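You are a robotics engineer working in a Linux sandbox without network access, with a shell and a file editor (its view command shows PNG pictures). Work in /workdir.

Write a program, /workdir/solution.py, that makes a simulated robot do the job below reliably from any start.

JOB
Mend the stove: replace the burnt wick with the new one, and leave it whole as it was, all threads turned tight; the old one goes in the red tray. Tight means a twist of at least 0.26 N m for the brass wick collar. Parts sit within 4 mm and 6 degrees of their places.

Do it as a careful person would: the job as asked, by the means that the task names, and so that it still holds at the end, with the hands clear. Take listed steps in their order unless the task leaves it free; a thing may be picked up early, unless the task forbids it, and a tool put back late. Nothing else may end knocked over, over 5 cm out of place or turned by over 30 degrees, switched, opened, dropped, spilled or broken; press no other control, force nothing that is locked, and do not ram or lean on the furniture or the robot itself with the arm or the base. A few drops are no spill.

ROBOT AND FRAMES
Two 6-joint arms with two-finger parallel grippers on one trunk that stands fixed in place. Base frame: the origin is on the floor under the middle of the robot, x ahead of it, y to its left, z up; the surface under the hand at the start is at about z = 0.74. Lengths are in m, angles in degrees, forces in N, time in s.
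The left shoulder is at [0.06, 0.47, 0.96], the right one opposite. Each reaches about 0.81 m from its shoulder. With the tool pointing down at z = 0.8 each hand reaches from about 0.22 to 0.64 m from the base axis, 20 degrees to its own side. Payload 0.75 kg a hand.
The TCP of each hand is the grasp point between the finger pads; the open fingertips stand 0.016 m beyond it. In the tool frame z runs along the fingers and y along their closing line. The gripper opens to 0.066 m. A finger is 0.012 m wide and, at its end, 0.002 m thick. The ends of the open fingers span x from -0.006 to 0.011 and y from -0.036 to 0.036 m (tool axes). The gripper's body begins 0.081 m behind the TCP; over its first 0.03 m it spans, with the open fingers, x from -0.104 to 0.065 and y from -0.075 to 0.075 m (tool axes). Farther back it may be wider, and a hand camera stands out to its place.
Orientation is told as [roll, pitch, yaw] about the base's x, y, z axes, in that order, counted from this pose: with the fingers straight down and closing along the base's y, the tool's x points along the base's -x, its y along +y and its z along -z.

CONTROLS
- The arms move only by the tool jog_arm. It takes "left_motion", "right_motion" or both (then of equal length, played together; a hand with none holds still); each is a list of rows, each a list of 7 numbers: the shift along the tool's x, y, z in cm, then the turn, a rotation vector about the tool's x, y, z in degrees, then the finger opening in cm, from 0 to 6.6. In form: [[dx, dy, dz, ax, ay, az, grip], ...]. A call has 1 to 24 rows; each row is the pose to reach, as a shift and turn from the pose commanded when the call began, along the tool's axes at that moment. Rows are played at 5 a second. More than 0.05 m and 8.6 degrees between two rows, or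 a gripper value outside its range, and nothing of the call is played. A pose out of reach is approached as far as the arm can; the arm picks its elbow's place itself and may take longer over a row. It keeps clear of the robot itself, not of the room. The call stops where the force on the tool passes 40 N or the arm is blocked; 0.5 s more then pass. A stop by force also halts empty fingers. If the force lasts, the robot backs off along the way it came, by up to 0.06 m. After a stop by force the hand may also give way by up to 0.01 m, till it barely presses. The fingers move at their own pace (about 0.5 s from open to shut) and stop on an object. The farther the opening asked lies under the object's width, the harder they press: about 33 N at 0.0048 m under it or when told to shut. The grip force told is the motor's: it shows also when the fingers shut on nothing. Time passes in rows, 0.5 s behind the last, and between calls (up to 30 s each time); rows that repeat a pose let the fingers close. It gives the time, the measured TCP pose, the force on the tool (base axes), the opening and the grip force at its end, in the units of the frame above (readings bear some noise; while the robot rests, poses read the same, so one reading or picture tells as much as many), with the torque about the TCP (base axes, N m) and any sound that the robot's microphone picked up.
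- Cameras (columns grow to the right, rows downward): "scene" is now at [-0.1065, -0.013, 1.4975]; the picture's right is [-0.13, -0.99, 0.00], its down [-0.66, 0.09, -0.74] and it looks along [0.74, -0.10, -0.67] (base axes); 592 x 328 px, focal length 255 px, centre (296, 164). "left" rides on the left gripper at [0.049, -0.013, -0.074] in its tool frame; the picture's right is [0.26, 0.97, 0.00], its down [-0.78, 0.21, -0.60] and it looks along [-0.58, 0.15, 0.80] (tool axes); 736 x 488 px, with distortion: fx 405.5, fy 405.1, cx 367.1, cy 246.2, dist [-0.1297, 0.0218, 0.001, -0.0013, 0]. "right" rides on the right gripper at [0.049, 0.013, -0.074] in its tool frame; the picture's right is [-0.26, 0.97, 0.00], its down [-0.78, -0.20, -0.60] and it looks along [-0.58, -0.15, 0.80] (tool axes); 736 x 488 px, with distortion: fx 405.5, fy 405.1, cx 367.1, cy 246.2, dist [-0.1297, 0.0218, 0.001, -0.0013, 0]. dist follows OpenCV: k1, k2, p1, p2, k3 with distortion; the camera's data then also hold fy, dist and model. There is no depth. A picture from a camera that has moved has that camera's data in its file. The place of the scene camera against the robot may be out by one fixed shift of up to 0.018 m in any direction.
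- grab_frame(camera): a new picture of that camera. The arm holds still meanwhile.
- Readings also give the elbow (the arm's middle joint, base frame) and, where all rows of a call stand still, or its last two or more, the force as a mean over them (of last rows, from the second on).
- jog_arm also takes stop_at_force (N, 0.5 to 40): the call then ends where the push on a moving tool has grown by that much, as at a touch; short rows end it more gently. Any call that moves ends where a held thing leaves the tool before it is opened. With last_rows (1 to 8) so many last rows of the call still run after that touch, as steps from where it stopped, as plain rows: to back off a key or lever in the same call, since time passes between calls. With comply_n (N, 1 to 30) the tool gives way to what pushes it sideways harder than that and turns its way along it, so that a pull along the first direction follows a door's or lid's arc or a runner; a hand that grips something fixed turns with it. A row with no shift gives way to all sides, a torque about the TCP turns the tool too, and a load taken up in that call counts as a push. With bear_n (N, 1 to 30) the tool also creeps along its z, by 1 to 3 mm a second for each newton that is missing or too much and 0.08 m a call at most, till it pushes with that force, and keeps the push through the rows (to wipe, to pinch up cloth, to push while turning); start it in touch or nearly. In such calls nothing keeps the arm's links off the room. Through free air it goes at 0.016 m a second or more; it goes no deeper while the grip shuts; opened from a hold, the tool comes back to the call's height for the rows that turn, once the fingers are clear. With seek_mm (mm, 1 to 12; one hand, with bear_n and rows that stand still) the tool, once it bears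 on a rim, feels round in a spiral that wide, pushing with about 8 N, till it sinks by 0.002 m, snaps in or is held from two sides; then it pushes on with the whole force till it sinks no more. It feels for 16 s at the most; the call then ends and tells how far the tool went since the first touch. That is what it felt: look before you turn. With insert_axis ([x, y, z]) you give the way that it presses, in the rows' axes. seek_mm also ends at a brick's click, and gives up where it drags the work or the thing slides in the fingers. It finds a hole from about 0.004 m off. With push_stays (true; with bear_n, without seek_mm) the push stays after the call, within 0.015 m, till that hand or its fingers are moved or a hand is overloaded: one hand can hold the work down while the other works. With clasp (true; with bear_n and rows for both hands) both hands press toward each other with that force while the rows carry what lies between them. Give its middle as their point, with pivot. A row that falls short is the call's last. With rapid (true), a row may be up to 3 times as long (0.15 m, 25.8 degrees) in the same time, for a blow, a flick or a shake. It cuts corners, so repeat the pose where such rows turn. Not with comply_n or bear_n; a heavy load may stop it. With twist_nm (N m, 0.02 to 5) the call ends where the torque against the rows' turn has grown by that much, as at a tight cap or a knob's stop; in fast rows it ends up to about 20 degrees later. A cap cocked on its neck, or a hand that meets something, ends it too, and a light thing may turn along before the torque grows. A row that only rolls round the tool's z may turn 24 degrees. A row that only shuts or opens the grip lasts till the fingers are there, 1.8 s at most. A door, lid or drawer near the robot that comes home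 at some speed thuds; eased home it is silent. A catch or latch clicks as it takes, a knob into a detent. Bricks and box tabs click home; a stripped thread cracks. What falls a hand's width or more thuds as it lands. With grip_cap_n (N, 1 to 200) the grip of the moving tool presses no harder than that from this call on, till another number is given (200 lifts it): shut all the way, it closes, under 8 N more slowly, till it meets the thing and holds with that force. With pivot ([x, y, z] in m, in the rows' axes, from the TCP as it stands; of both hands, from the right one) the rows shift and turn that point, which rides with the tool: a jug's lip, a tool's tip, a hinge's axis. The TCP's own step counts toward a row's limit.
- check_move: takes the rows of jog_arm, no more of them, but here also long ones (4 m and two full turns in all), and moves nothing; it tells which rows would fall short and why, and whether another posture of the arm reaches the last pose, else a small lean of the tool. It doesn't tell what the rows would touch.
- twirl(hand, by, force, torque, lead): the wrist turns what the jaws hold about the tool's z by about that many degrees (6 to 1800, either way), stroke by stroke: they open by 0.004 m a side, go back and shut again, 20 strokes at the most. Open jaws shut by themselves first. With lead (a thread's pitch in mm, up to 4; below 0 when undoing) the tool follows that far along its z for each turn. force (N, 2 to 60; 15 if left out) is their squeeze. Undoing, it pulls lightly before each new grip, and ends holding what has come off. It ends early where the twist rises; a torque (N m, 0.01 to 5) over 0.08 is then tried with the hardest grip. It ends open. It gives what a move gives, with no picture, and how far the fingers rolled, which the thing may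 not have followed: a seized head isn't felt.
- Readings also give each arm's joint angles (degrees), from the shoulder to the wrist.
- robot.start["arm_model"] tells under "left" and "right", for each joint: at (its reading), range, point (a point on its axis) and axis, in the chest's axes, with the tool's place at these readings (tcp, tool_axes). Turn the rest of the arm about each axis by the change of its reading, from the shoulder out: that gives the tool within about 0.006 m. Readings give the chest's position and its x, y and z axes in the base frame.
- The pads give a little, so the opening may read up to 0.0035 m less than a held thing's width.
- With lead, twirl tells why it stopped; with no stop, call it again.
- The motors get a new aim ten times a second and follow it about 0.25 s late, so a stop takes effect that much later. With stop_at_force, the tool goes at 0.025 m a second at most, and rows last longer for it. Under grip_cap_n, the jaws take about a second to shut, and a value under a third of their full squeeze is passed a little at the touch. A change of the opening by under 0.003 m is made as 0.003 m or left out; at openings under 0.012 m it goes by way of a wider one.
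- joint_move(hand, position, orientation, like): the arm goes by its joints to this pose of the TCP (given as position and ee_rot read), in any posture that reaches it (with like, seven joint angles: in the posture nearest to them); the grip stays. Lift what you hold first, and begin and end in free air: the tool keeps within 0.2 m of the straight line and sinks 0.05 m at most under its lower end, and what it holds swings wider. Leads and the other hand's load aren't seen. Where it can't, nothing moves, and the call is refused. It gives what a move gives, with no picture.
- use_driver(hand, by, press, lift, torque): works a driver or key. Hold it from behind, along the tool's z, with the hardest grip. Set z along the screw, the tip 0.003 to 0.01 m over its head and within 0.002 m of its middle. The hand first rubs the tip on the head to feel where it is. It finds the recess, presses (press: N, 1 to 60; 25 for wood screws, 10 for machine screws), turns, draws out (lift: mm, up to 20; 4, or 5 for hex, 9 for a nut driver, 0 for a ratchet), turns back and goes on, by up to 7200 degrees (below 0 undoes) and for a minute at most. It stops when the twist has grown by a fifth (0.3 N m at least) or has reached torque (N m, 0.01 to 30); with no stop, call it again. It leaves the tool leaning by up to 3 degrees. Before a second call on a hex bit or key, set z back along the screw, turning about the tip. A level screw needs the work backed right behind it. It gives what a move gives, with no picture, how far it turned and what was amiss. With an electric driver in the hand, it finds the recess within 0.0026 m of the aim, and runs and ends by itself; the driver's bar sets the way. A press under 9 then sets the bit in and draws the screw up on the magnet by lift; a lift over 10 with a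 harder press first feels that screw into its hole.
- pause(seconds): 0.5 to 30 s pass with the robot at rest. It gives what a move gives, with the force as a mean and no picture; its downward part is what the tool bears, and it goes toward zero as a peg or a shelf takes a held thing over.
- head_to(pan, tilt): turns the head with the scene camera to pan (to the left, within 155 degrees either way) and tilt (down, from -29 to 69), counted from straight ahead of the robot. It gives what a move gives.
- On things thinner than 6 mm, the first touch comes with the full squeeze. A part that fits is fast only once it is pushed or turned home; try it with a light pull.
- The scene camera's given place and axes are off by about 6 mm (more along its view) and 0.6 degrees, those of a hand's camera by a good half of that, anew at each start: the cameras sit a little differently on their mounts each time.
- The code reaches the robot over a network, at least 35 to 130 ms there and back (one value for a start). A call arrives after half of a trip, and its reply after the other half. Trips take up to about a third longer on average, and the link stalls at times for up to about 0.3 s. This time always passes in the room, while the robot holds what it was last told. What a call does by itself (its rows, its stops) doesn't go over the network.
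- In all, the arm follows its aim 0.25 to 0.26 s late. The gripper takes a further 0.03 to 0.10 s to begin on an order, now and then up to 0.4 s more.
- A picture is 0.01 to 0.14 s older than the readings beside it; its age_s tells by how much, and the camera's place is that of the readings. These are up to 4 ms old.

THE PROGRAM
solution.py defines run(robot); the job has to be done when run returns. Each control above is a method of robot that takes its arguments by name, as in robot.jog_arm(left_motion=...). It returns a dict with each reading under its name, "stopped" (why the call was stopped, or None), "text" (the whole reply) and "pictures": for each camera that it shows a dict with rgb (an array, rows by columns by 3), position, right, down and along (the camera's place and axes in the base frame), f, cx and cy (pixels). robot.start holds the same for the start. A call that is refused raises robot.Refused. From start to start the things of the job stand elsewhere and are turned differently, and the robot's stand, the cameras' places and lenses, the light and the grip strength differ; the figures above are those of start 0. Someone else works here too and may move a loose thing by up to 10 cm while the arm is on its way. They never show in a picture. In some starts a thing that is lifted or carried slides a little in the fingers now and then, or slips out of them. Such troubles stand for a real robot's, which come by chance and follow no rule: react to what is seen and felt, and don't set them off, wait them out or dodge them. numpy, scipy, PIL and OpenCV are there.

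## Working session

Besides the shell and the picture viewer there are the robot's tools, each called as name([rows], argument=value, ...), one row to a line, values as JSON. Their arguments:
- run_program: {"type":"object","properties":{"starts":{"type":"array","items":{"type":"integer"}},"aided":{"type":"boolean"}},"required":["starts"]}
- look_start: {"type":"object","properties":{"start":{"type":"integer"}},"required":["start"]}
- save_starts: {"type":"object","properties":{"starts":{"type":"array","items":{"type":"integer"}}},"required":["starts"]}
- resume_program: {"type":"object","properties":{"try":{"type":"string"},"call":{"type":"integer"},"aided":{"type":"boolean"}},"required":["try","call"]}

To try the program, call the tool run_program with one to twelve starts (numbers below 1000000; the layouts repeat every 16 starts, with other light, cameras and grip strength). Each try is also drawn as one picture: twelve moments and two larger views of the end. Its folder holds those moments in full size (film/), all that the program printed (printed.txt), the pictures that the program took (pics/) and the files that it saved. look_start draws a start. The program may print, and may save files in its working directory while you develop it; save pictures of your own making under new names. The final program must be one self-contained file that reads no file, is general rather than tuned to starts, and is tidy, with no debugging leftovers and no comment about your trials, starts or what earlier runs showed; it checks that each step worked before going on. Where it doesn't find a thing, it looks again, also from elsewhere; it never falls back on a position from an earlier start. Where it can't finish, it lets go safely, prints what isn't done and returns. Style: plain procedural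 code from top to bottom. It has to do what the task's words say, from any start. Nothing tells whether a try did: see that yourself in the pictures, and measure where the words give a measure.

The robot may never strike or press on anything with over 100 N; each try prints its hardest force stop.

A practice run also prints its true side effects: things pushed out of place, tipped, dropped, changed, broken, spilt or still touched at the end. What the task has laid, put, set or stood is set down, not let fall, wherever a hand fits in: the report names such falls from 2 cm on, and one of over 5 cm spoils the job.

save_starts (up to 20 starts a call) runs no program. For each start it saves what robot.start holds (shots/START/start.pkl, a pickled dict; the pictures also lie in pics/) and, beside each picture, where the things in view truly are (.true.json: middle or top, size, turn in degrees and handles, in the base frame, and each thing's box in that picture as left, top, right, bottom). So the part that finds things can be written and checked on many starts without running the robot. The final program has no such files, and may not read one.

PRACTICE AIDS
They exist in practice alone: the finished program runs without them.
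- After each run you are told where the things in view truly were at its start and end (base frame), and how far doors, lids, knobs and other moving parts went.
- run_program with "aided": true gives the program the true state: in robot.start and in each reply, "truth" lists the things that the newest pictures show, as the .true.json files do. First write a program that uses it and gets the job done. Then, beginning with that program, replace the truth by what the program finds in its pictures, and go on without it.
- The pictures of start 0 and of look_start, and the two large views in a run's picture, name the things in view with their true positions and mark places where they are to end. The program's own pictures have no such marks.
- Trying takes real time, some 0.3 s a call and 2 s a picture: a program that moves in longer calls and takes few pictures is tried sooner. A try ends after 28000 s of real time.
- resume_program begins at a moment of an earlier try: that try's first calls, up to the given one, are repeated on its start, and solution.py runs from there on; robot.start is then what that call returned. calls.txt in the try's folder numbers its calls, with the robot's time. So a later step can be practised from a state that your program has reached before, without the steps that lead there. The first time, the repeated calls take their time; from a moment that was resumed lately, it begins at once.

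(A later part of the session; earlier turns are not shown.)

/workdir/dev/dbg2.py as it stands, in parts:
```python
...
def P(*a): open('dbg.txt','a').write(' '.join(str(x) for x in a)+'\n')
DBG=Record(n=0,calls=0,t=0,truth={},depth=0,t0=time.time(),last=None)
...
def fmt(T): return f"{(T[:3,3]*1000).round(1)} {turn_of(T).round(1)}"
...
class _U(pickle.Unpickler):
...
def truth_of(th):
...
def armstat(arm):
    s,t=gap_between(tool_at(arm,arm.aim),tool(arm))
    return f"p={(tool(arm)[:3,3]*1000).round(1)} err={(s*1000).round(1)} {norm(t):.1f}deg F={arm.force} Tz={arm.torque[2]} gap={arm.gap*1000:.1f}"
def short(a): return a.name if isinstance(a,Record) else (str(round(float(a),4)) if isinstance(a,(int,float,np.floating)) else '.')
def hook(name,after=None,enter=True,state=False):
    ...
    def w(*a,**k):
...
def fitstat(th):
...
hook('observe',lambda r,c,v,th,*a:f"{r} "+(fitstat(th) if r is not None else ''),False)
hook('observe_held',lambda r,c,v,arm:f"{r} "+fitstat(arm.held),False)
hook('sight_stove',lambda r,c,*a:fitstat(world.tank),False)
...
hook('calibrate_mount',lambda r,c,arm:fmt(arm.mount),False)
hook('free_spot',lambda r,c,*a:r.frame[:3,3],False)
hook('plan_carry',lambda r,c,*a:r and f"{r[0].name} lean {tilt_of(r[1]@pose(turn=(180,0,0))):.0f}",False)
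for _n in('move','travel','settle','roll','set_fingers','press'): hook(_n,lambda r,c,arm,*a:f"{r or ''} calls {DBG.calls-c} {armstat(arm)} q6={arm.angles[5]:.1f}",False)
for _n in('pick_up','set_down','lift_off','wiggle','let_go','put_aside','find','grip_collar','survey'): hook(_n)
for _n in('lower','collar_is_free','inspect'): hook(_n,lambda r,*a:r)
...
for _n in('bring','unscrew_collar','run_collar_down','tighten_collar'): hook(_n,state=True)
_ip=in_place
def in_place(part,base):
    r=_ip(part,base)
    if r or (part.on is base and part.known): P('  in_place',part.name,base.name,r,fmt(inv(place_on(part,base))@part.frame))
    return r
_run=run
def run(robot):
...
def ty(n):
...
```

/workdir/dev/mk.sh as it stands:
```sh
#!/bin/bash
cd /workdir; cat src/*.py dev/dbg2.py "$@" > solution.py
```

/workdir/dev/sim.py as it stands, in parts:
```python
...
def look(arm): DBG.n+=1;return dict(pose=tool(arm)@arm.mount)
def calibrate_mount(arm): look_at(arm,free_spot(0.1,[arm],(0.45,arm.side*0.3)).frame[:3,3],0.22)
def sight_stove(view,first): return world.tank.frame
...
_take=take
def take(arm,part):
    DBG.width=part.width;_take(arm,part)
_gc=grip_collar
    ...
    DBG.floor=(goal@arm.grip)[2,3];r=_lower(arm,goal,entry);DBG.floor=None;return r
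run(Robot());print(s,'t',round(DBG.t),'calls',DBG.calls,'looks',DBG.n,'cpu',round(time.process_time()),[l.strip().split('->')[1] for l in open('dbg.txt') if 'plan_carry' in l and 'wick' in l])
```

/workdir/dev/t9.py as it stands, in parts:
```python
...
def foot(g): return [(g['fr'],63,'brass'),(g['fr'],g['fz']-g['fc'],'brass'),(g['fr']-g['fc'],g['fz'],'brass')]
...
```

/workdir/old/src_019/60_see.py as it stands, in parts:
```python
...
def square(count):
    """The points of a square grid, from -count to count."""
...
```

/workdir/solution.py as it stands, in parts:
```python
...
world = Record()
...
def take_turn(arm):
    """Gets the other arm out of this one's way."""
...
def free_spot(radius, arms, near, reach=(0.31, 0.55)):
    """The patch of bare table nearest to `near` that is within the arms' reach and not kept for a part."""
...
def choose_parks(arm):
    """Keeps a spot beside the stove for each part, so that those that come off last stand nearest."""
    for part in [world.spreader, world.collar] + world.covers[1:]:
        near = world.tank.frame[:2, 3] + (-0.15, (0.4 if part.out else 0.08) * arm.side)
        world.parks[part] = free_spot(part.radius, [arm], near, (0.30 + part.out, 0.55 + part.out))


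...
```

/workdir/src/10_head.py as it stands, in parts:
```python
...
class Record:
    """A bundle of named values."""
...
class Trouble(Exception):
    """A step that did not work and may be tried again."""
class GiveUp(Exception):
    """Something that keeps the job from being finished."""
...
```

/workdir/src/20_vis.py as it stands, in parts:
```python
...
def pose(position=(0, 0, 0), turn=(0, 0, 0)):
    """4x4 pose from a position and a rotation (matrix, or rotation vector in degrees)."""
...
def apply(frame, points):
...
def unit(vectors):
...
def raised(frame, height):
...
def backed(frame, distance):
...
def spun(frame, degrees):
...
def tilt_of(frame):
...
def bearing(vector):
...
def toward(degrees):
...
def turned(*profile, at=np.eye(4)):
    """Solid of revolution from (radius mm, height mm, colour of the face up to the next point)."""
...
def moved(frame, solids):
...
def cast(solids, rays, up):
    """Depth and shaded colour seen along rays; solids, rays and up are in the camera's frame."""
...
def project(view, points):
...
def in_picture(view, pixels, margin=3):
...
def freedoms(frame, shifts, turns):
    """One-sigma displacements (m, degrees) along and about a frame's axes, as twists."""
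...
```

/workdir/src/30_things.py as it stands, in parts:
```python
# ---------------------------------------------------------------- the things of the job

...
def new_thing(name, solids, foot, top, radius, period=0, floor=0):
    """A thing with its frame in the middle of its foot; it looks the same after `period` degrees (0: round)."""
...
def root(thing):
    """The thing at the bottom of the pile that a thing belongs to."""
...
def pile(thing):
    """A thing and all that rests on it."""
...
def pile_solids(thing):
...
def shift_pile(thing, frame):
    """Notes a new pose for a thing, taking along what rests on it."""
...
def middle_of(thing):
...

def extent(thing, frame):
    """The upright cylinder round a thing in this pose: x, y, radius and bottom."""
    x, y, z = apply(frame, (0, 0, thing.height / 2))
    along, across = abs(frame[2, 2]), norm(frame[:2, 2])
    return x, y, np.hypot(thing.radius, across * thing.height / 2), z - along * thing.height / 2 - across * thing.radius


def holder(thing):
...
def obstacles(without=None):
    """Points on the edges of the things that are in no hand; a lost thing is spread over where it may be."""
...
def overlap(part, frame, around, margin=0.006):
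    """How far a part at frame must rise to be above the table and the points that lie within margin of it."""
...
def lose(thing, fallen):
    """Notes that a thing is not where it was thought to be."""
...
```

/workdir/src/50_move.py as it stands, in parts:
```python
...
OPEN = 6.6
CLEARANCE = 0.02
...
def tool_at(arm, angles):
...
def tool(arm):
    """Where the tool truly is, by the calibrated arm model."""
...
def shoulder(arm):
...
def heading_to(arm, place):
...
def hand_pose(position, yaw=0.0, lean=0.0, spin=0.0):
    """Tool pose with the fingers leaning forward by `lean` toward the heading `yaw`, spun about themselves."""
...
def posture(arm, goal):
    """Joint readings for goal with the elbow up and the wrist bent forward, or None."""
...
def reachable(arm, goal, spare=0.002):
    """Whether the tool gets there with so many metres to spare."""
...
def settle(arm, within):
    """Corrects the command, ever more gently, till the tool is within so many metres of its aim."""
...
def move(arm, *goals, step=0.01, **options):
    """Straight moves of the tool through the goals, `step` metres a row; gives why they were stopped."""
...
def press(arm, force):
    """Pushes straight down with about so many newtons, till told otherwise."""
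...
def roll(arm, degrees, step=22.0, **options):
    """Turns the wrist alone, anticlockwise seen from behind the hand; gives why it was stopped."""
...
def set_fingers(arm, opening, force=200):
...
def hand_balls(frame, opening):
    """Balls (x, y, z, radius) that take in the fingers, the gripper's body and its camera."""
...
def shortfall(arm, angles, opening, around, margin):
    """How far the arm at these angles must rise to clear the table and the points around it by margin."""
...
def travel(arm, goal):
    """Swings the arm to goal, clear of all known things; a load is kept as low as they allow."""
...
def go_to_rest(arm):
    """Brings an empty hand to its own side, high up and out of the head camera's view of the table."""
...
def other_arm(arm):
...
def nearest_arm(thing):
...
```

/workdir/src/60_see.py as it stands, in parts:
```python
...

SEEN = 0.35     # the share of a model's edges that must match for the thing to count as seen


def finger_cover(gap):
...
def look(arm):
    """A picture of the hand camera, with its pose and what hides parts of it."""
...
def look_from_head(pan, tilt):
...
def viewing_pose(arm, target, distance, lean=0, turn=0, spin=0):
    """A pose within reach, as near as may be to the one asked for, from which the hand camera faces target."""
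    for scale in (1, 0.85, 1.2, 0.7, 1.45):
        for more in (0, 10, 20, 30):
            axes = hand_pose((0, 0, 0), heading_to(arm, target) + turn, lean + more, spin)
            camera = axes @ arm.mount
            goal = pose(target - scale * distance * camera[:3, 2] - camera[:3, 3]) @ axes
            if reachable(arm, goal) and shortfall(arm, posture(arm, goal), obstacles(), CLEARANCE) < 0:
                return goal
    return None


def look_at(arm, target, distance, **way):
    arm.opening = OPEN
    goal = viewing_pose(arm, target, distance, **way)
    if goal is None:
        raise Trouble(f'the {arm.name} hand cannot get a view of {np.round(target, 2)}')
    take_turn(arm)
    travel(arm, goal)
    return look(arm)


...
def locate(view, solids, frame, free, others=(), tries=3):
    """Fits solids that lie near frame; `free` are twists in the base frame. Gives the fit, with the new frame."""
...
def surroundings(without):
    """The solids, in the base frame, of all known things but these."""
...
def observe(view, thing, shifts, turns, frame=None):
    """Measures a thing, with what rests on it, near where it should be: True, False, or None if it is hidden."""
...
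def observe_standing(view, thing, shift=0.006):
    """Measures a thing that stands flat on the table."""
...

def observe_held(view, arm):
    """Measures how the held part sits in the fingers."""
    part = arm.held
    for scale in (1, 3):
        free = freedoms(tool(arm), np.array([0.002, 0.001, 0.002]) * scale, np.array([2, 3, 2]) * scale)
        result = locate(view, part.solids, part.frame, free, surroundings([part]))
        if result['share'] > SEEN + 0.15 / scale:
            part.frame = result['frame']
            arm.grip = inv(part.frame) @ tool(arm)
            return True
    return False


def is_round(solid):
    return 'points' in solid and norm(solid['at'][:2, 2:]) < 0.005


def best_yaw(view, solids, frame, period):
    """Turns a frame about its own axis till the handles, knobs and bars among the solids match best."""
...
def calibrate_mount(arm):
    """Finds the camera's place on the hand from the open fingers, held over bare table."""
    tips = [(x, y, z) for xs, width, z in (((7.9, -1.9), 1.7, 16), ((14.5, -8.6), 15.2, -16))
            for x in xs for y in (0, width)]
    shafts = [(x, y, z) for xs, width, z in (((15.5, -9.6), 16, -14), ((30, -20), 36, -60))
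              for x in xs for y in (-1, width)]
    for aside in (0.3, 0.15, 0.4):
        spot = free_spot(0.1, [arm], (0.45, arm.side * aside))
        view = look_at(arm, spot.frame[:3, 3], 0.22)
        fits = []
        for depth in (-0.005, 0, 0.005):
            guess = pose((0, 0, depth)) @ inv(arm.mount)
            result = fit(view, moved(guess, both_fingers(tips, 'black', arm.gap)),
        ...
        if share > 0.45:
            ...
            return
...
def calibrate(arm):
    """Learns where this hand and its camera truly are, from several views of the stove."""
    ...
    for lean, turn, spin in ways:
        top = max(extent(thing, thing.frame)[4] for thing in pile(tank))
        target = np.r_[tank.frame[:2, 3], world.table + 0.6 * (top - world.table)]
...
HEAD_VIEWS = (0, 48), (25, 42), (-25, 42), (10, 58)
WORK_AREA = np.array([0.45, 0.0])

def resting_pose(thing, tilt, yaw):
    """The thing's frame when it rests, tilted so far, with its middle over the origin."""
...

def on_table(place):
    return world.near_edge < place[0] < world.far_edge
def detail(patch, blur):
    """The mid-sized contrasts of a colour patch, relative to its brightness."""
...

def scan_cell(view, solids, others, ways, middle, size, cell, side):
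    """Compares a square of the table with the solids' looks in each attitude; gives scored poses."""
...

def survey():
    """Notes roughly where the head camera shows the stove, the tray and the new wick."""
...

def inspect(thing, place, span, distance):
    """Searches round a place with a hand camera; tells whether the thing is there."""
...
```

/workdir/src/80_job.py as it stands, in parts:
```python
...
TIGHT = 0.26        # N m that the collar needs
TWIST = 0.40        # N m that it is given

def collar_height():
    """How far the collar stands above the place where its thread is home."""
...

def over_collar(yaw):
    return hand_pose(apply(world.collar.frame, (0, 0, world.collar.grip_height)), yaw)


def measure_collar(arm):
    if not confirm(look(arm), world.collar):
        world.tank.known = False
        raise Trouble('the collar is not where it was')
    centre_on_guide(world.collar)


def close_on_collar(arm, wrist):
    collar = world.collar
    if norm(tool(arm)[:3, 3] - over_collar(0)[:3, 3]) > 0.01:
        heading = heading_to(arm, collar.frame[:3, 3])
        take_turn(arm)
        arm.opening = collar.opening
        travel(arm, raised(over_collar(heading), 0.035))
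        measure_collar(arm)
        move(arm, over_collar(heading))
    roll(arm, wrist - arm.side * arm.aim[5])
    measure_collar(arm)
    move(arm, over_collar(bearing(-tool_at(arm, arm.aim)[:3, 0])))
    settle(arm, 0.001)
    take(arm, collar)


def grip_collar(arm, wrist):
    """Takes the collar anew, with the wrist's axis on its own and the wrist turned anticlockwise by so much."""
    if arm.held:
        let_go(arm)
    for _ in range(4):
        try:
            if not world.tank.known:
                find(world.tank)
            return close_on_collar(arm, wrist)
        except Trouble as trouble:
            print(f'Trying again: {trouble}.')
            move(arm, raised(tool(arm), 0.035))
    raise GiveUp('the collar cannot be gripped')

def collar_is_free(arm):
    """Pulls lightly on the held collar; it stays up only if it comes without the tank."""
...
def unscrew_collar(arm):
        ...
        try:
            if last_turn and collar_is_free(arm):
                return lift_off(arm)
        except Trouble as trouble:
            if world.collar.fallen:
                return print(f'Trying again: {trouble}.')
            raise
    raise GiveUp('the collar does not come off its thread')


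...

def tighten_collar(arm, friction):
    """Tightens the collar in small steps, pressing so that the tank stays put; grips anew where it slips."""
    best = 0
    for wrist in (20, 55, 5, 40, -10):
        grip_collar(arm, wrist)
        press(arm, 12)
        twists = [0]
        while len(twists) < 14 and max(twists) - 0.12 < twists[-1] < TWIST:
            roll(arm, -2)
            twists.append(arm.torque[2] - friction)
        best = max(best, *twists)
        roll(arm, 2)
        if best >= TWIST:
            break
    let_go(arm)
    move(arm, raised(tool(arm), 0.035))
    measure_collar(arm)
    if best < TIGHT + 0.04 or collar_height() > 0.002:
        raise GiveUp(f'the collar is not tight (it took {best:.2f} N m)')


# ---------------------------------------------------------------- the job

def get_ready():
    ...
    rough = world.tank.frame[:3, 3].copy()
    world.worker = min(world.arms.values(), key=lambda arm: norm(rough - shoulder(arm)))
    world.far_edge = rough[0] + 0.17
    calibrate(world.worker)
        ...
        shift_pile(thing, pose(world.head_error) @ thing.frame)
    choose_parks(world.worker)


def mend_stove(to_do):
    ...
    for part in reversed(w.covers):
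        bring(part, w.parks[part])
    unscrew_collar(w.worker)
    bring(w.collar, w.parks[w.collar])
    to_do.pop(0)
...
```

```bash
cd /workdir; cat > dev/ed.py <<'E'
def sub(path, a, b, count=1):
    path='/workdir/'+path
    s=open(path).read()
    assert s.count(a)>=1,(path,a)
    open(path,'w').write(s.replace(a,b) if count==0 else s.replace(a,b,count))
def between(path, a, b, new):
    path='/workdir/'+path
    s=open(path).read()
    i=s.index(a); j=s.index(b,i) if b else len(s)
    open(path,'w').write(s[:i]+new+s[j:])
E
python3 - <<'E'
exec(open('/workdir/dev/ed.py').read())
p='src/60_see.py'
sub(p,"shortfall(arm, posture(arm, goal), obstacles(), CLEARANCE) < 0","shortfall(arm, posture(arm, goal), OPEN, obstacles(), CLEARANCE) < 0")
sub(p,"    take_turn(arm)\n","    go_to_rest(other_arm(arm))\n")
between(p,'def observe_held','def is_round','''def observe_held(view, arm):
    """Measures how the held part sits in the fingers, where it may have slid."""
    part, fits = arm.held, []
    for slide, scale in ((0, 1), (0, 3), (0.006, 2), (0.012, 2), (0.018, 2)):
        free = freedoms(tool(arm), np.array([0.002, 0.001, 0.002]) * scale, np.array([2, 3, 2]) * scale)
        fits.append(locate(view, part.solids, raised(part.frame, -slide), free, surroundings([part])))
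        if fits[0]['share'] > SURE + 0.1:
            break
    best = max(fits, key=lambda result: result['share'] + 0.08 * (result is fits[0]))
    if best['share'] > (SEEN + 0.05 if best is fits[0] else SURE):
        part.frame = best['frame']
        arm.grip = inv(part.frame) @ tool(arm)


''')
sub(p,"SEEN = 0.35     # the share of a model's edges that must match for the thing to count as seen\n",
"SEEN = 0.35     # the share of a model's edges that must match for the thing to count as seen\nSURE = 0.47     # and where it was not expected just so\n")
sub(p,'''    for aside in (0.3, 0.15, 0.4):
        spot = free_spot(0.1, [arm], (0.45, arm.side * aside))
''','''    for spot in islice(free_spots(0.1, [arm], (0.45, arm.side * 0.3)), 3):
''')
sub(p,"top = max(extent(thing, thing.frame)[4] for thing in pile(tank))","top = top_of(tank)")
sub('src/30_things.py','def extent(','''def top_of(thing):
    """The height of the pile on an upright thing."""
    return max(other.frame[2, 3] + other.height for other in pile(thing))


def extent(''')
between(p,'def resting_pose','def on_table','''def tipped(thing, tilt, yaw):
    """The thing's frame when it is tilted so far toward the heading yaw, with its middle at the origin."""
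    return pose(turn=(0, 0, yaw)) @ pose(turn=(0, tilt, 0)) @ pose((0, 0, -thing.height / 2))


def resting_pose(thing, tilt, yaw):
    """The same, standing on the origin."""
    body = thing.solids[0]
    outline = np.insert(body['points'], 1, 0, axis=1)
    lowest = apply(tipped(thing, tilt, 0) @ body['at'], outline)[:, 2].min()
    return raised(tipped(thing, tilt, yaw), max(-lowest, thing.height / 2 * abs(np.cos(np.radians(tilt)))))


def attitudes(thing):
    """The ways in which a thing may rest on the table."""
    ways = [pose(turn=(0, 0, yaw)) for yaw in (range(0, 90, 15) if thing is world.tray else [0])]
    if thing.fallen:
        lying = min(range(55, 110), key=lambda tilt: apply(resting_pose(thing, tilt, 0), (0, 0, thing.height / 2))[2])
        ways.append(resting_pose(thing, 180, 0))
        ways += [resting_pose(thing, lying, yaw) for yaw in range(0, 360, 20) if thing.height > 0.03]
    return ways


''')
between(p,'def scan_cell','def survey','''def scan(view, model, frames, side, nearer=np.inf):
    """Compares a square of the view with the model's looks at each frame; gives likeness, frame and line of sight.

    Known things hide the view where they are nearer than `nearer`.
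    """
    camera = inv(view['pose'])
    step, half = model.size / 14, 18
    centre = apply(camera @ frames[0], model.middle)
    across = unit(np.cross((0, 1, 0), centre))
    axes = step * np.array([across, np.cross(unit(centre), across), (0, 0, 0)])
    grid = centre + square(half + int(0.7 * side / step)) @ axes
    pixels = project(view, grid).astype(np.float32)
    zoom = step * view['focal'][0] / centre[2]
    patch = cv2.remap(cv2.GaussianBlur(view['rgb'], (0, 0), 0.4 * zoom), pixels, None, cv2.INTER_LINEAR,
                      borderMode=cv2.BORDER_REPLICATE)
    rays = (grid / np.maximum(grid[..., 2:], 1e-3))[::2, ::2]
    depths = cast(view['cover'] + moved(camera, model.others), rays.reshape(-1, 3), camera[:3, 2])[0]
    hidden = maximum_filter(depths.reshape(rays.shape[:2]) * norm(rays, axis=2) < nearer, 2)
    hidden = hidden.repeat(2, 0).repeat(2, 1)[:len(grid), :len(grid)]
    seen = detail(patch, 0.8) * (in_picture(view, pixels) & ~hidden)[..., None]
    for frame in frames:
        rays = (apply(camera @ frame, model.middle) + square(half) @ axes).reshape(-1, 3)
        depths, colours = cast(moved(camera @ frame, model.solids), rays / rays[:, 2:], camera[:3, 2])
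        outline = maximum_filter(np.isfinite(depths).reshape(2 * half + 1, -1), 5).astype(np.float32)
        expected = detail(np.nan_to_num(colours, nan=40).reshape(*outline.shape, 3), np.hypot(0.9, 0.7 / zoom))
        expected *= outline[..., None]
        energy = cv2.matchTemplate((seen ** 2).sum(2), outline, cv2.TM_CCORR) + 0.002 * outline.sum()
        scores = cv2.matchTemplate(seen, expected, cv2.TM_CCORR) / (norm(expected) + 1e-6) / np.sqrt(energy)
        for row, column in np.argwhere((scores == maximum_filter(scores, 9)) & (scores > 0.15)):
            yield scores[row, column], frame, view['pose'][:3, :3] @ grid[row + half, column + half]


def guess_on_table(view, thing, model, centre, span):
    """Poses on the table within `span` of centre that look like the thing, with their freedoms."""
    eye, centre, ways = view['pose'][:3, 3], np.r_[centre[:2], world.table], attitudes(thing)
    side, guesses = 0.2 * norm(centre - eye), []
    for cell in centre + side * square(int(span / side + 0.5)).reshape(-1, 3):
        shown = in_picture(view, project(view, apply(inv(view['pose']), cell)), -20)
        if shown and any(on_table(cell + (k * side / 2, 0, 0)) for k in (-1, 1)):
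            for likeness, frame, sight in scan(view, model, [pose(cell) @ way for way in ways], side):
                middle = apply(frame, model.middle)
                place = eye + sight * (middle[2] - eye[2]) / sight[2]
                if np.abs(place - middle).max() < 0.65 * side and on_table(place):
                    turns = (1, 1, 6) if tilt_of(frame) < 1 else (3, 3, 8)
                    free = freedoms(pose(place), (model.size / 12, model.size / 12, 0.003), turns)
                    guesses.append((likeness, pose(place - middle) @ frame, free))
    return sorted(guesses, key=lambda guess: -guess[0])[:12 if thing.fallen else 4]


def guess_on_stove(view, part, model):
    """Poses on or against the stove that look like the part, with their freedoms; its seat is one of them."""
    eye, stove, around = view['pose'][:3, 3], world.tank.frame[:3, 3], obstacles(part)
    ways = [tipped(part, tilt, yaw) for tilt in range(0, 181, 20)
            for yaw in np.linspace(0, 360, int(18 * np.sin(np.radians(tilt))) + 1, endpoint=False)]
    aim, guesses = np.r_[stove[:2], (world.table + top_of(world.tank)) / 2] - eye, []
    for distance in norm(aim) * 1.12 ** np.arange(-4, 4):
        frames = [pose(eye + distance * unit(aim)) @ way for way in ways]
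        for likeness, frame, sight in scan(view, model, frames, 0.15 + 1.5 * model.size, distance - model.size / 3):
            frame = pose(eye, np.degrees(np.cross(unit(aim), unit(sight)))) @ pose(-eye) @ frame
            place = apply(frame, model.middle)
            beside = norm((place - stove)[:2]) < 0.09 + model.size and place[2] > world.table + 0.01
            if likeness > 0.2 and beside and overlap(part, frame, around, 0) > -0.015:
                about = pose(place, view['pose'][:3, :3])
                guesses.append((likeness, frame, freedoms(about, (model.size / 10, model.size / 10, 0.012), 8)))
    seat = place_on(part, part.guide)
    return sorted(guesses, key=lambda guess: -guess[0])[:30] + [(0.4, seat, freedoms(seat, 0.005, 4))]


def search(view, thing, centre, span):
    """Where a thing may have come to rest within `span` of centre: different fits, the best first."""
    solids = pile_solids(thing)
    top = max((inv(thing.frame) @ other.frame)[2, 3] + other.height for other in pile(thing))
    model = Record(solids=[solid for solid in solids if is_round(solid)] or solids, others=surroundings(pile(thing)),
                   middle=np.array([0, 0, top / 2]), size=np.hypot(thing.radius, top / 2))
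    guesses = guess_on_table(view, thing, model, centre, span)
    if thing.fallen and view['cover'] and norm(centre[:2] - world.tank.frame[:2, 3]) < span + 0.05:
        guesses += guess_on_stove(view, thing, model)
    fits = [dict(locate(view, model.solids, frame, free, model.others, tries=1), likeness=likeness)
            for likeness, frame, free in guesses]
    results = []
    for result in sorted(fits, key=lambda result: -result['share'] - result['likeness']):
        ends = [apply(other['frame'], [(0, 0, 0), (0, 0, 0.05)]) for other in [result] + results]
        new = all(norm(other - ends[0], axis=1).max() > 0.01 for other in ends[1:])
        if new and result['share'] > SEEN and result['count'] > 6 and len(results) < 5:
            results.append(result)
    for result in results if thing.period and thing is not world.tray else []:
        result['frame'] = best_yaw(view, solids, result['frame'], thing.period)
    return results


''')
between(p,'def inspect','','''def look_again(arm, part, results):
    """Fits the finds of a fallen part anew in a view from another side; gives those that hold, the best first."""
    part.frame = results[0]['frame']
    place = middle_of(part)
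    turn = next((turn for turn in (-50, 50, -25, 25) if viewing_pose(arm, place, 0.26, turn=turn) is not None), 0)
    view, fits = look_at(arm, place, 0.26, turn=turn), []
    for result in results:
        free = freedoms(pose(apply(result['frame'], (0, 0, part.height / 2))), 0.005, 4)
        fits.append(dict(locate(view, part.solids, result['frame'], free, surroundings([part])), first=result['share']))
    fits = [result for result in fits if result['share'] > SEEN and result['share'] + result['first'] > 2 * SURE]
    return sorted(fits, key=lambda result: -result['share'] - result['first'])


def note_found(thing, frame):
    """Takes a thing's pose; a part that has landed on its seat or on its foot no longer counts as fallen."""
    shift_pile(thing, frame)
    thing.known = True
    if thing.fallen and is_seated(thing):
        thing.on, thing.fallen = thing.guide, False
        centre_on_guide(thing)
    elif tilt_of(frame) < 4 and abs(frame[2, 3] - world.table) < 0.004:
        thing.fallen = False


def inspect(thing, place, span, distance):
    """Searches round a place with a hand camera; tells whether the thing is there."""
    place = np.r_[place[:2], max(place[2], world.table + thing.height / 2)]
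    for arm in sorted(world.arms.values(), key=lambda arm: norm(place - shoulder(arm)) - 0.25 * arm.calibrated):
        if viewing_pose(arm, place, distance) is not None:
            calibrate(arm)
            results, last = search(look_at(arm, place, distance), thing, place, span), thing.frame
            if results and thing.fallen:
                results, thing.frame = look_again(arm, thing, results), last
            for result in results[:1]:
                note_found(thing, result['frame'])
            break
    return thing.known


def find(thing):
    """Looks for a lost thing: round its last place, then with the head, then all over the table."""
    if on_table(middle_of(thing)) and inspect(thing, middle_of(thing), 0.16, 0.32):
        return
    thing.fallen = thing.guide is not None
    for pan, tilt in HEAD_VIEWS[:2]:
        for result in search(look_from_head(pan, tilt), thing, WORK_AREA, 0.75)[:2]:
            if inspect(thing, result['frame'][:3, 3], 0.06, 0.28):
                return
    x, y, _ = world.tank.frame[:3, 3]
    places = [np.array([x + ahead, y + aside, 0]) for ahead in (-0.2, 0.03) for aside in np.arange(-3, 4) * 0.19]
    for place in sorted(places, key=lambda place: norm((place - middle_of(thing))[:2])):
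        if inspect(thing, place, 0.16, 0.34):
            return
    raise GiveUp(f'the {thing.name} is nowhere to be found')


''')
E
cat > src/65_plan.py <<'E'
# ---------------------------------------------------------------- planning

PAD = 0.003         # the middle of the finger pads along the tool's x
STANDOFF = 0.042    # how far back along its fingers the hand comes in from
THREAD = 0.006      # how high the collar sits before its thread takes
SPARE = 0.005       # reach that a plan keeps in hand


def free_spots(radius, arms, near, reach=(0.31, 0.55), without=None):
    """Patches of bare table that are not kept for a part, the best first: near a place and in the arms' easy reach."""
    stove = world.tank.frame[:3, 3]
    places = (square(70) * 0.01 + (WORK_AREA[0], stove[1], world.table)).reshape(-1, 3)
    x, aside = places[:, 0], np.abs(places[:, 1] - stove[1])
    good = (x - radius > world.near_edge + 0.03) & (x + radius < stove[0] + 0.03 + 0.35 * aside) & (aside + radius < 0.63)
    taken = [thing for thing in world.things + list(world.parks.values()) if thing is not without and not holder(thing)]
    room = np.min([norm((places - middle_of(thing))[:, :2], axis=1) - extent(thing, thing.frame)[2]
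                   - 0.1 * (not root(thing).known) for thing in taken], 0) - radius
    cost = norm(places[:, :2] - near, axis=1) + 10 * np.maximum(0.05 - room, 0)
    for arm in arms:
        distance = norm((places - shoulder(arm))[:, :2], axis=1)
        good &= (distance > reach[0]) & (distance < reach[1] + 0.18)
        cost += 20 * np.maximum(distance - reach[1], 0)
    good &= room > 0.015
    while good.any():
        spot = new_thing('table', [], 0, 0, 1000 * radius)
        spot.frame, spot.known = pose(places[good][cost[good].argmin()]), True
        yield spot
        good &= norm(places - spot.frame[:3, 3], axis=1) > 0.045


def choose_park(part):
    """Keeps a patch of table beside the stove for a part."""
    arm = world.worker
    near = world.tank.frame[:2, 3] + (-0.15, (0.4 if part.top.out else 0.08) * arm.side)
    world.parks.pop(part, None)
    for spot in free_spots(part.radius, [arm], near, (0.30 + part.top.out, 0.55 + part.top.out), part):
        world.parks[part] = spot
        return spot
    raise GiveUp(f'there is no room on the table for the {part.name}')


def place_on(part, base):
    """The part's frame when it stands on base, but for a turn about its axis."""
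    rise = part.seat - base.seat + THREAD * (part is world.collar) if base is part.guide else base.floor
    return pose(apply(base.frame, (0, 0, rise)), root(base).frame[:3, :3])


def is_seated(part):
    off = inv(place_on(part, part.guide)) @ part.frame
    turn = (bearing(off[:, 0]) + part.period / 2) % part.period - part.period / 2 if part.period else 0
    sunk = THREAD * (part is world.collar)
    return norm(off[:2, 3]) < 0.004 and -0.004 - sunk < off[2, 3] < 0.003 and tilt_of(off) < 3.2 and abs(turn) < 3.5


def centre_on_guide(part):
    """Notes a part that sits on its guide as being exactly on its axis, so that errors do not add up."""
    place = place_on(part, part.guide)
    off = inv(place) @ part.frame
    shift_pile(part, place @ pose((0, 0, off[2, 3] * (part is world.collar)), (0, 0, bearing(off[:, 0]))))


def headroom(part, frame):
    """How far a part at frame must rise to be clear of what it rests on."""
    return max(overlap(part, frame, obstacles(part)), 0) + CLEARANCE


def hover(arm, frame, grip, height, spare=0.002):
    """Tool pose for holding a part `height` above frame, tipped about its foot as far as the reach demands."""
    for tip in (0, 2, 4, 7):
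        turn = pose(turn=tip * toward(heading_to(arm, frame[:3, 3]) - 90))[:3, :3]
        goal = pose(frame[:3, 3] + (0, 0, height), turn @ frame[:3, :3]) @ grip
        if reachable(arm, goal, spare):
            return goal
    return None


def has_room(arm, part, hold, goal, spare):
    """Whether the open hand can come in to goal, and back out, without touching anything but the part."""
    return all(reachable(arm, stop, spare) and shortfall(arm, posture(arm, stop), hold.opening, obstacles(part), 0) < 0
               for stop in (goal, backed(goal, STANDOFF)))


def workable(arm, part, frame, hold, grip, spare=SPARE):
    """Whether the hand can take the part so at frame and lift it, or set it down there."""
    return (tilt_of(frame @ grip) > 120 and has_room(arm, part, hold, frame @ grip, spare)
            and hover(arm, frame, grip, headroom(part, frame), spare) is not None)


def grips(arm, part, frame, hold):
    """Tool poses, in the part's frame, for taking it by this hold at frame; the most natural first."""
    end = pose((0, 0, hold.height - part.seat), (180 * (hold is part.foot), 0, 0))
    natural = toward(heading_to(arm, frame[:3, 3])) if abs(frame[2, 2]) > 0.87 else (0, 0, -1)
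    first = bearing(natural @ (frame @ end)[:3, :3])
    ways = product(range(-180, 180, 90 if part.period == 90 else 30), hold.leans, (0, 180))
    for turn, lean, spin in sorted(ways, key=lambda way: abs(way[0]) + abs(way[1]) * (6 if hold.wall else 0.6) + way[2] / 2):
        yaw = turn + (45 + 90 * round((first - 45) / 90) if part.period == 90 else first)
        straight = hand_pose(-hold.out * toward(yaw), yaw, hold.cant, -90 * arm.side * hold.wall)
        yield spun(end @ straight @ pose(turn=(0, -lean, 0)), spin) @ pose((-PAD, 0, 0))


def picks(part, frame, hold):
    """The arms and grips that can take the part by this hold at frame."""
    for arm in (world.worker, other_arm(world.worker)):
        for grip in grips(arm, part, frame, hold):
            if workable(arm, part, frame, hold, grip):
                yield arm, hold, grip


def placement(arm, part, base, grip, spare=SPARE):
    """A frame in which this grip can set the part on base, or None."""
    frame = place_on(part, base)
    heading = heading_to(arm, frame[:3, 3])
    facing = frame[:3, :3] @ (grip[:3, 2] - 10 * grip[:3, 3] - 0.1 * grip[:3, 0])
    natural = (heading - bearing(facing) + 180) % 360 - 180
    yaws = natural + np.array([0, -25, 25, -50, 50, -80, 80, -120, 120, 180])
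    if base is part.guide and part.period:
        yaws = np.arange(0, 360, part.period)
    elif base is part.guide and abs(natural) < 25:
        yaws = np.r_[0, yaws]
    for yaw, inward in product(yaws, (0, 0.01, 0.02) if base is world.tray else (0,)):
        goal = pose(-inward * toward(heading)) @ spun(frame, yaw)
        if workable(arm, part, goal, part.top, grip, spare):
            return goal
    return None


def plan_carry(part, frame, base, spare=SPARE):
    """An arm, hold and grip that take the part from frame to base in one go, or None."""
    return next((pick for pick in picks(part, frame, part.top)
                 if placement(pick[0], part, base, pick[2], spare) is not None), None)


def stopovers(part, base):
    """Patches of table from which the part can go on to base."""
    first = holder(part) or nearest_arm(part)
    for arms in ([first, nearest_arm(base)], world.arms.values()):
        for spot in islice(free_spots(part.radius, arms, middle_of(part)[:2], without=part), 8):
            if plan_carry(part, spot.frame, base, 2 * SPARE):
                yield spot


def plan_hand_over(giver, part, grip):
    """A frame in which a part held by its foot can be offered to the other hand, and that hand's grip; or None."""
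    taker, around = other_arm(giver), obstacles(part)
    for x, rise in product((0.36, 0.42), (0.2, 0.27, 0.34)):
        level = pose((x, 0, world.table + rise)) @ tipped(part, 90, -90 * giver.side)
        frames = [spun(level, spin) for spin in range(0, 360, 30)]
        for frame in sorted(frames, key=lambda frame: (frame @ grip)[2, 2] - 10 * (frame @ grip)[2, 3])[:5]:
            if overlap(part, frame, around) > -CLEARANCE or not has_room(giver, part, part.foot, frame @ grip, 0.02):
                continue
            giving = hand_balls(frame @ grip, part.foot.opening)
            for other in islice(grips(taker, part, frame, part.top), 40):
                taking = hand_balls(frame @ other, part.top.opening)
                apart = cdist(giving[:, :3], taking[:, :3]) - giving[:, 3:] - taking[:, 3]
                if apart.min() > 0.008 and has_room(taker, part, part.top, frame @ other, 0.02):
                    return frame, other
    return None


def plan_pick(part, base):
    """How to take up a part that is to go to base: directly, by way of a stopover, or by its foot to turn it over."""
    options = list(picks(part, part.frame, part.top))
    stops = chain([(base, 0.03)] * (base is world.tray), [(base, SPARE)],
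                  ((spot, 2 * SPARE) for spot in (stopovers(part, base) if options else [])))
    for stop, spare in stops:
        for arm, hold, grip in options:
            if placement(arm, part, stop, grip, spare) is not None:
                return arm, hold, grip
    for arm, hold, grip in picks(part, part.frame, part.foot):
        if plan_hand_over(arm, part, grip):
            return arm, hold, grip
    raise GiveUp(f'the {part.name} cannot be brought to its place from where it is')


E
cat > src/70_carry.py <<'E'
# ---------------------------------------------------------------- carrying

PRESS = 0.004       # how far the command goes on beyond a touch


def confirm(view, part):
    """Measures a part and what it rests on; what is not there is noted as lost."""
    base_seen = part.on is None or observe_standing(view, root(part)) is not False
    room = 0.008 if part.on is None else 0.005 if part.on is world.tray else 0.0015
    turns = (3, 3, 4) if part.fallen else (1.8, 1.8, 3 if part.period else 0)
    if not observe(view, part, (room, room, 0.004 if part.fallen else 0.002), turns):
        if not base_seen:
            lose(root(part), fallen=False)
        lose(part, fallen=part.fallen or part.on is not None)
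        raise Trouble(f'the {part.name} is not where it should be')


def check_base(view, base):
    """Looks past the held part at where it is to go; a shift of a few millimetres is taken for a poor view."""
    bottom = root(base)
    before = bottom.frame
    if observe_standing(view, bottom, 0.008 if base is world.tray else 0.003) is False:
        lose(bottom, fallen=False)
        for result in search(view, base, before[:3, 3], 0.12)[:1] if base is world.tray else []:
            note_found(base, result['frame'])
        raise Trouble(f'the {bottom.name} is not where it was')
    if norm(bottom.frame[:2, 3] - before[:2, 3]) < 0.005:
        shift_pile(bottom, before)


def measure_turn(arm, part):
    """Finds from a distance, where handles and knobs show, how a part and the tank under it are turned."""
    view = look_at(arm, middle_of(part), 0.27, lean=15)
    for thing in (part, part.on) if part.on else (part,):
        frame = best_yaw(view, thing.solids, thing.frame, part.period) if thing is part else thing.frame
        result = locate(view, thing.solids, frame, freedoms(frame, 0.002, (0.7, 0.7, 3)), surroundings([thing]))
        if result['share'] > SEEN:
            thing.frame = spun(thing.frame, bearing((inv(thing.frame) @ result['frame'])[:, 0]))


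def take(arm, part, hold):
    """Shuts the fingers on the part that lies between them."""
    set_fingers(arm, 0, 200 if hold.wall else part.squeeze)
    if abs(arm.gap - hold.width) > 0.0015 + 0.08 * hold.width:
        set_fingers(arm, hold.opening)
        move(arm, backed(tool_at(arm, arm.aim), STANDOFF))
        raise Trouble(f'the fingers did not close on the {part.name} as they should')
    arm.held, arm.hold, arm.grip = part, hold, inv(part.frame) @ tool(arm)


def come_in(arm, goal):
    """Lines the open hand up with goal, and moves it in along its fingers."""
    move(arm, backed(goal, STANDOFF - 0.01))
    settle(arm, 0.002)
    if move(arm, goal) or (inv(goal) @ tool(arm))[2, 3] < -0.006:
        move(arm, backed(goal, STANDOFF))
        raise Trouble(f'the {arm.name} hand met something on its way in')
    settle(arm, 0.0012)


def lift_off(arm):
    """Lifts the held part straight off what it rests on."""
    part = arm.held
    arm.origin = tool_at(arm, arm.aim) @ inv(arm.grip)
    part.on = None
    stops = [hover(arm, arm.origin, arm.grip, share * headroom(part, arm.origin)) for share in (0.55, 1)]
    if stops[-1] is None or move(arm, *stops, step=0.007):
        raise Trouble(f'the {part.name} does not come up')
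    settle(arm, 0.004)


def pick_up(arm, part, hold, grip):
    calibrate(arm)
    if hold is part.foot:
        calibrate(other_arm(arm))
    go_to_rest(other_arm(arm))
    arm.opening = hold.opening
    travel(arm, backed(part.frame @ grip, STANDOFF))
    confirm(look(arm), part)
    come_in(arm, part.frame @ grip)
    take(arm, part, hold)
    lift_off(arm)


def wiggle(arm, centre, radius):
    """Circles the pressing hand, so that a part that has caught on a rim finds its way in."""
    circle = [pose(radius * min(1, k / 4) * toward(45 * k)) @ centre for k in range(1, 14)]
    move(arm, *circle, centre)


def lower(arm, goal, entry):
    """Lowers the held part to goal, minding the fit that begins `entry` above it; tells whether it got there."""
    target = goal @ arm.grip
    move(arm, raised(target, entry + 0.006))
    settle(arm, 0.0008 if entry else 0.002)
    for level in [entry - 0.006] * (entry > 0.015) + [0]:
        for radius in (0.004, 0.006, 0.008, None):
            move(arm, raised(target, level - PRESS), step=0.004)
            height = tool(arm)[2, 3] - target[2, 3]
            if height < level + (0.003 if entry else 0.018):
                break
            if radius is None or not entry:
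                return False
            wiggle(arm, raised(target, height - PRESS), radius)
    if entry:
        move(arm, raised(target, height))
    return True


def let_go(arm):
    """Takes the push off the held part and opens the fingers."""
    arm.held = None
    arm.trim, arm.aim = np.zeros(6), arm.angles.copy()
    press(arm, 0)
    set_fingers(arm, arm.hold.opening)


def back_out(arm):
    """Draws the open hand back along its fingers, and inward where its reach ends."""
    for inward in (0, 0.005, 0.012):
        goal = backed(pose(-inward * toward(heading_to(arm, tool(arm)[:3, 3]))) @ tool(arm), STANDOFF)
        if reachable(arm, goal):
            break
    move(arm, goal)


def set_down(arm, base, goal):
    """Carries the held part to goal on base (None: the table), sets it there and looks at how it sits."""
    part, fitted = arm.held, base is arm.held.guide
    for distance in (0.06, 0) if base is world.tray else (0,):
        above = hover(arm, goal, arm.grip, headroom(part, goal))
        travel(arm, backed(above, distance) if distance and reachable(arm, backed(above, distance)) else above)
        view = look(arm)
        observe_held(view, arm)
        if base:
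            offset = inv(base.frame) @ goal
            check_base(view, base)
            goal = base.frame @ offset
    outward = 0.001 * toward(heading_to(arm, goal[:3, 3])) * (fitted and part.top.out > 0)
    if not lower(arm, pose(outward) @ goal, part.entry * fitted):
        move(arm, above)
        if base:
            put_aside(arm)
        raise Trouble(f'the {part.name} did not go down into its place')
    let_go(arm)
    part.frame, part.on, part.fallen = goal, base, tilt_of(goal) > 4
    back_out(arm)
    confirm(look(arm), part)
    if part.period > 90 and not part.fallen:
        measure_turn(arm, part)


def set_on_first(arm, stops):
    """Sets the held part on the first of these things or patches of table that its grip allows."""
    for stop in stops:
        goal = placement(arm, arm.held, stop, arm.grip, 0.002 if stop.solids else SPARE)
        if goal is not None:
            set_down(arm, stop if stop.solids else None, goal)
            return True
    return False


def put_aside(arm):
    """Sets the held part on the nearest free patch of table, or else back where it was taken from."""
    part = arm.held
    spots = islice(free_spots(part.radius, [arm], middle_of(part)[:2]), 12)
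    if arm.hold is part.foot or not set_on_first(arm, spots):
        set_down(arm, None, arm.origin)


def hand_over(giver):
    """Turns a part over: it is held out by its foot, and the other hand takes it by its top."""
    part, taker = giver.held, other_arm(giver)
    plan = plan_hand_over(giver, part, giver.grip)
    if plan is None:
        raise Trouble(f'the {part.name} cannot be handed over with this grip')
    frame, grip = plan
    travel(giver, frame @ giver.grip)
    settle(giver, 0.003)
    taker.opening = part.top.opening
    try:
        travel(taker, backed(part.frame @ grip, 2.5 * STANDOFF))
        for distance, room in ((2.5 * STANDOFF, 0.008), (STANDOFF, 0.004)):
            move(taker, backed(part.frame @ grip, distance))
            giver.grip = sight_offer(look(taker), part, room) @ tool(giver)
        come_in(taker, part.frame @ grip)
        take(taker, part, part.top)
    except Trouble:
        go_to_rest(taker)
        raise
    let_go(giver)
    back_out(giver)
    go_to_rest(giver)
    taker.origin = giver.origin


def sight_offer(view, part, room):
    if not observe(view, part, room, 3):
        raise Trouble(f'the {part.name} does not show in the other hand')
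    return inv(part.frame)


def carry_on(part, base, rest_first):
    """Does the next thing that it takes to get a part onto base."""
    arm = holder(part)
    if arm and (rest_first or not root(base).known):
        put_aside(arm)
    elif arm and arm.hold is part.foot:
        hand_over(arm)
    elif arm:
        if not set_on_first(arm, chain([base], stopovers(part, base))):
            put_aside(arm)
    elif not world.tank.known:
        find(world.tank)
    elif not root(part).known:
        find(root(part))
    elif not root(base).known:
        find(root(base))
    else:
        arm, hold, grip = plan_pick(part, base)
        pick_up(arm, part, hold, grip)


def in_place(part, base):
    """Whether the part sits as it should on base, or stands on the table if there is none."""
    if holder(part) or not root(part).known:
        return False
    if base is None:
        return part.on is None and not part.fallen
    if base is part.guide:
        return part.on is base and is_seated(part)
    x, y, z = apply(inv(base.frame), middle_of(part))
    return base.known and max(abs(x), abs(y)) < 0.04 and z < base.floor + part.height / 2 + 0.006


def bring(part, base=None):
    """Brings a part onto base, or onto the table, from wherever it is; tries again where a step fails."""
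    failures = 0
    for _ in range(30):
        if in_place(part, base):
            world.parks.pop(part, None)
            if base is part.guide:
                centre_on_guide(part)
            return
        try:
            carry_on(part, base or choose_park(part), rest_first=failures % 4 == 3)
        except Trouble as trouble:
            print(f'Trying again: {trouble}.')
            failures += 1
    raise GiveUp(f'the {part.name} could not be brought to its place')


E
python3 - <<'E'
exec(open('/workdir/dev/ed.py').read())
p='src/80_job.py'
sub(p,"TWIST = 0.40 ","TWIST = 0.38 ")
between(p,'def over_collar','def grip_collar','''def over_collar(yaw):
    collar = world.collar
    return hand_pose(apply(collar.frame, (0, 0, collar.top.height - collar.seat)), yaw)


def measure_collar(arm):
    """Measures the tank and the collar each on its own, as the collar has some play on its thread."""
    view, tank, collar = look(arm), world.tank, world.collar
    observe_standing(view, tank)
    collar.on = None
    observe_standing(view, tank, 0.002)
    collar.on = tank
    if not observe(view, collar, 0.002, (2, 2, 0)):
        lose(tank, fallen=False)
        raise Trouble('the collar is not where it was')
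    centre_on_guide(collar)


def close_on_collar(arm, wrist):
    collar = world.collar
    if norm(tool(arm)[:3, 3] - over_collar(0)[:3, 3]) > 0.01:
        heading = heading_to(arm, collar.frame[:3, 3])
        go_to_rest(other_arm(arm))
        arm.opening = collar.top.opening
        travel(arm, backed(over_collar(heading), STANDOFF))
        measure_collar(arm)
        come_in(arm, over_collar(heading))
    roll(arm, wrist - arm.side * arm.aim[5])
    measure_collar(arm)
    move(arm, over_collar(bearing(-tool_at(arm, arm.aim)[:3, 0])))
    settle(arm, 0.001)
    take(arm, collar, collar.top)


''')
sub(p,'''            print(f'Trying again: {trouble}.')
            move(arm, raised(tool(arm), 0.035))
''','''            print(f'Trying again: {trouble}.')
            back_out(arm)
''')
sub(p,'''        try:
            if last_turn and collar_is_free(arm):
                return lift_off(arm)
        except Trouble as trouble:
            if world.collar.fallen:
                return print(f'Trying again: {trouble}.')
            raise
''','''        try:
            if last_turn and collar_is_free(arm):
                lift_off(arm)
        except Trouble as trouble:
            print(f'Trying again: {trouble}.')
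        if world.collar.on is None:
            return
''')
between(p,'def tighten_collar','# ------','''def tighten_collar(arm, friction):
    """Tightens the collar in small steps, pressing so that the tank stays put; grips anew where it slips."""
    best = 0
    for wrist in (20, 55, 5, 40, -10):
        grip_collar(arm, wrist)
        press(arm, 12)
        twists = [0]
        while len(twists) < 14 and twists[-1] > max(twists) - 0.12 and best < TWIST:
            roll(arm, -2)
            twists.append(arm.torque[2] - friction)
            best = max(best, min(twists[-2:]))
        roll(arm, 2)
        if best >= TWIST:
            break
    let_go(arm)
    back_out(arm)
    measure_collar(arm)
    if best < TIGHT + 0.04 or collar_height() > 0.002:
        raise GiveUp(f'the collar is not tight (it took {best:.2f} N m)')


''')
sub(p,"    world.worker = min(world.arms.values(), key=lambda arm: norm(rough - shoulder(arm)))\n","    world.worker = nearest_arm(world.tank)\n")
sub(p,"    choose_parks(world.worker)\n","    for part in [world.spreader, world.collar] + world.covers[1:]:\n        choose_park(part)\n")
sub(p,"bring(part, w.parks[part])","bring(part)")
sub(p,"bring(w.collar, w.parks[w.collar])","bring(w.collar)")
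sub(p,'''            let_go(arm)
            move(arm, raised(tool(arm), 0.035))
        go_to_rest''','''            let_go(arm)
            back_out(arm)
        go_to_rest''')

p='dev/dbg2.py'
sub(p,"F={arm.force} ","F={DBG.last and DBG.last.get(arm.name+'_force')} ")
sub(p,"hook('free_spot',lambda r,c,*a:r.frame[:3,3],False)\nhook('plan_carry',lambda r,c,*a:r and f\"{r[0].name} lean {tilt_of(r[1]@pose(turn=(180,0,0))):.0f}\",False)\n",
"hook('plan_pick',lambda r,c,part,*a:f\"{r[0].name} {'foot' if r[1] is part.foot else 'top'} lean {min(tilt_of(r[2]),180-tilt_of(r[2])):.0f} world lean {180-tilt_of(part.frame@r[2]):.0f} q {posture(r[0],part.frame@r[2]).round()} cpu {time.process_time():.0f}\",False)\n")
sub(p,"hook('observe_held',lambda r,c,v,arm:f\"{r} \"+fitstat(arm.held),False)","hook('observe_held',lambda r,c,v,arm:fitstat(arm.held),False)\nhook('measure_turn',lambda r,c,arm,part:f\"yaw {bearing(part.frame[:,0])-90:.1f} tank {bearing(world.tank.frame[:,0])-90:.1f} truth {ty('chimney')} {ty('tank')}\",False)\nhook('look_again',lambda r,c,arm,th,*a:[f\"sh {x['share']:.2f} first {x['first']:.2f} n {x['count']:.0f} {(apply(x['frame'],(0,0,th.height/2))*1000).round()} tilt {tilt_of(x['frame']):.0f}\" for x in r[:3]]+[truth_of(th)],False)\nhook('note_found',lambda r,c,th,*a:f'fallen {th.fallen} on {th.on and th.on.name} {truth_of(th)}',False)")
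sub(p,"'grip_collar','survey')","'grip_collar','survey','hand_over','come_in')")
between(p,"_ip=in_place","_run=run",'''_ip=in_place
def in_place(part,base):
    r=_ip(part,base)
    if r or (base and part.on is base and part.known): P('  in_place',part.name,base and base.name,r,base and fmt(inv(place_on(part,base))@part.frame))
    return r
''')
p='dev/sim.py'
sub(p,'.chain','.links',0)
sub(p,"def calibrate_mount(arm): look_at(arm,free_spot(0.1,[arm],(0.45,arm.side*0.3)).frame[:3,3],0.22)","def calibrate_mount(arm): look_at(arm,next(free_spots(0.1,[arm],(0.45,arm.side*0.3))).frame[:3,3],0.22)\ndef measure_turn(arm,part): look_at(arm,middle_of(part),0.27,lean=15)")
sub(p,"def take(arm,part):\n    DBG.width=part.width;_take(arm,part)","def take(arm,part,hold):\n    DBG.width=hold.width;_take(arm,part,hold)")
sub(p,"[l.strip().split('->')[1] for l in open('dbg.txt') if 'plan_carry' in l and 'wick' in l]","' '.join(l.split('(')[1].split(',')[0].split()[-1][:4]+':'+l.split('->')[1].split()[0][0]+l.split('->')[1].split()[3] for l in open('dbg.txt') if 'plan_pick' in l and '->' in l)")
E
export OMP_NUM_THREADS=1 OPENBLAS_NUM_THREADS=1; bash dev/mk.sh; time python3 dev/sim.py 0
```

```text
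Traceback (most recent call last):
  File "/workdir/dev/sim.py", line 51, in <module>
    run(Robot());print(s,'t',round(DBG.t),'calls',DBG.calls,'looks',DBG.n,'cpu',round(time.process_time()),' '.join(l.split('(')[1].split(',')[0].split()[-1][:4]+':'+l.split('->')[1].split()[0][0]+l.split('->')[1].split()[3] for l in open('dbg.txt') if 'plan_pick' in l and '->' in l))
    ~~~^^^^^^^^^
  File "solution.py", line 1981, in run
  File "solution.py", line 1887, in run
  File "solution.py", line 1846, in mend_stove
  File "solution.py", line 1945, in w
  File "solution.py", line 1687, in bring
  File "solution.py", line 1662, in carry_on
  File "solution.py", line 1941, in w
  File "solution.py", line 1941, in <genexpr>
  File "solution.py", line 1937, in short
AttributeError: 'Record' object has no attribute 'name'

real	0m1.604s
user	0m1.275s
sys	0m0.220s
```

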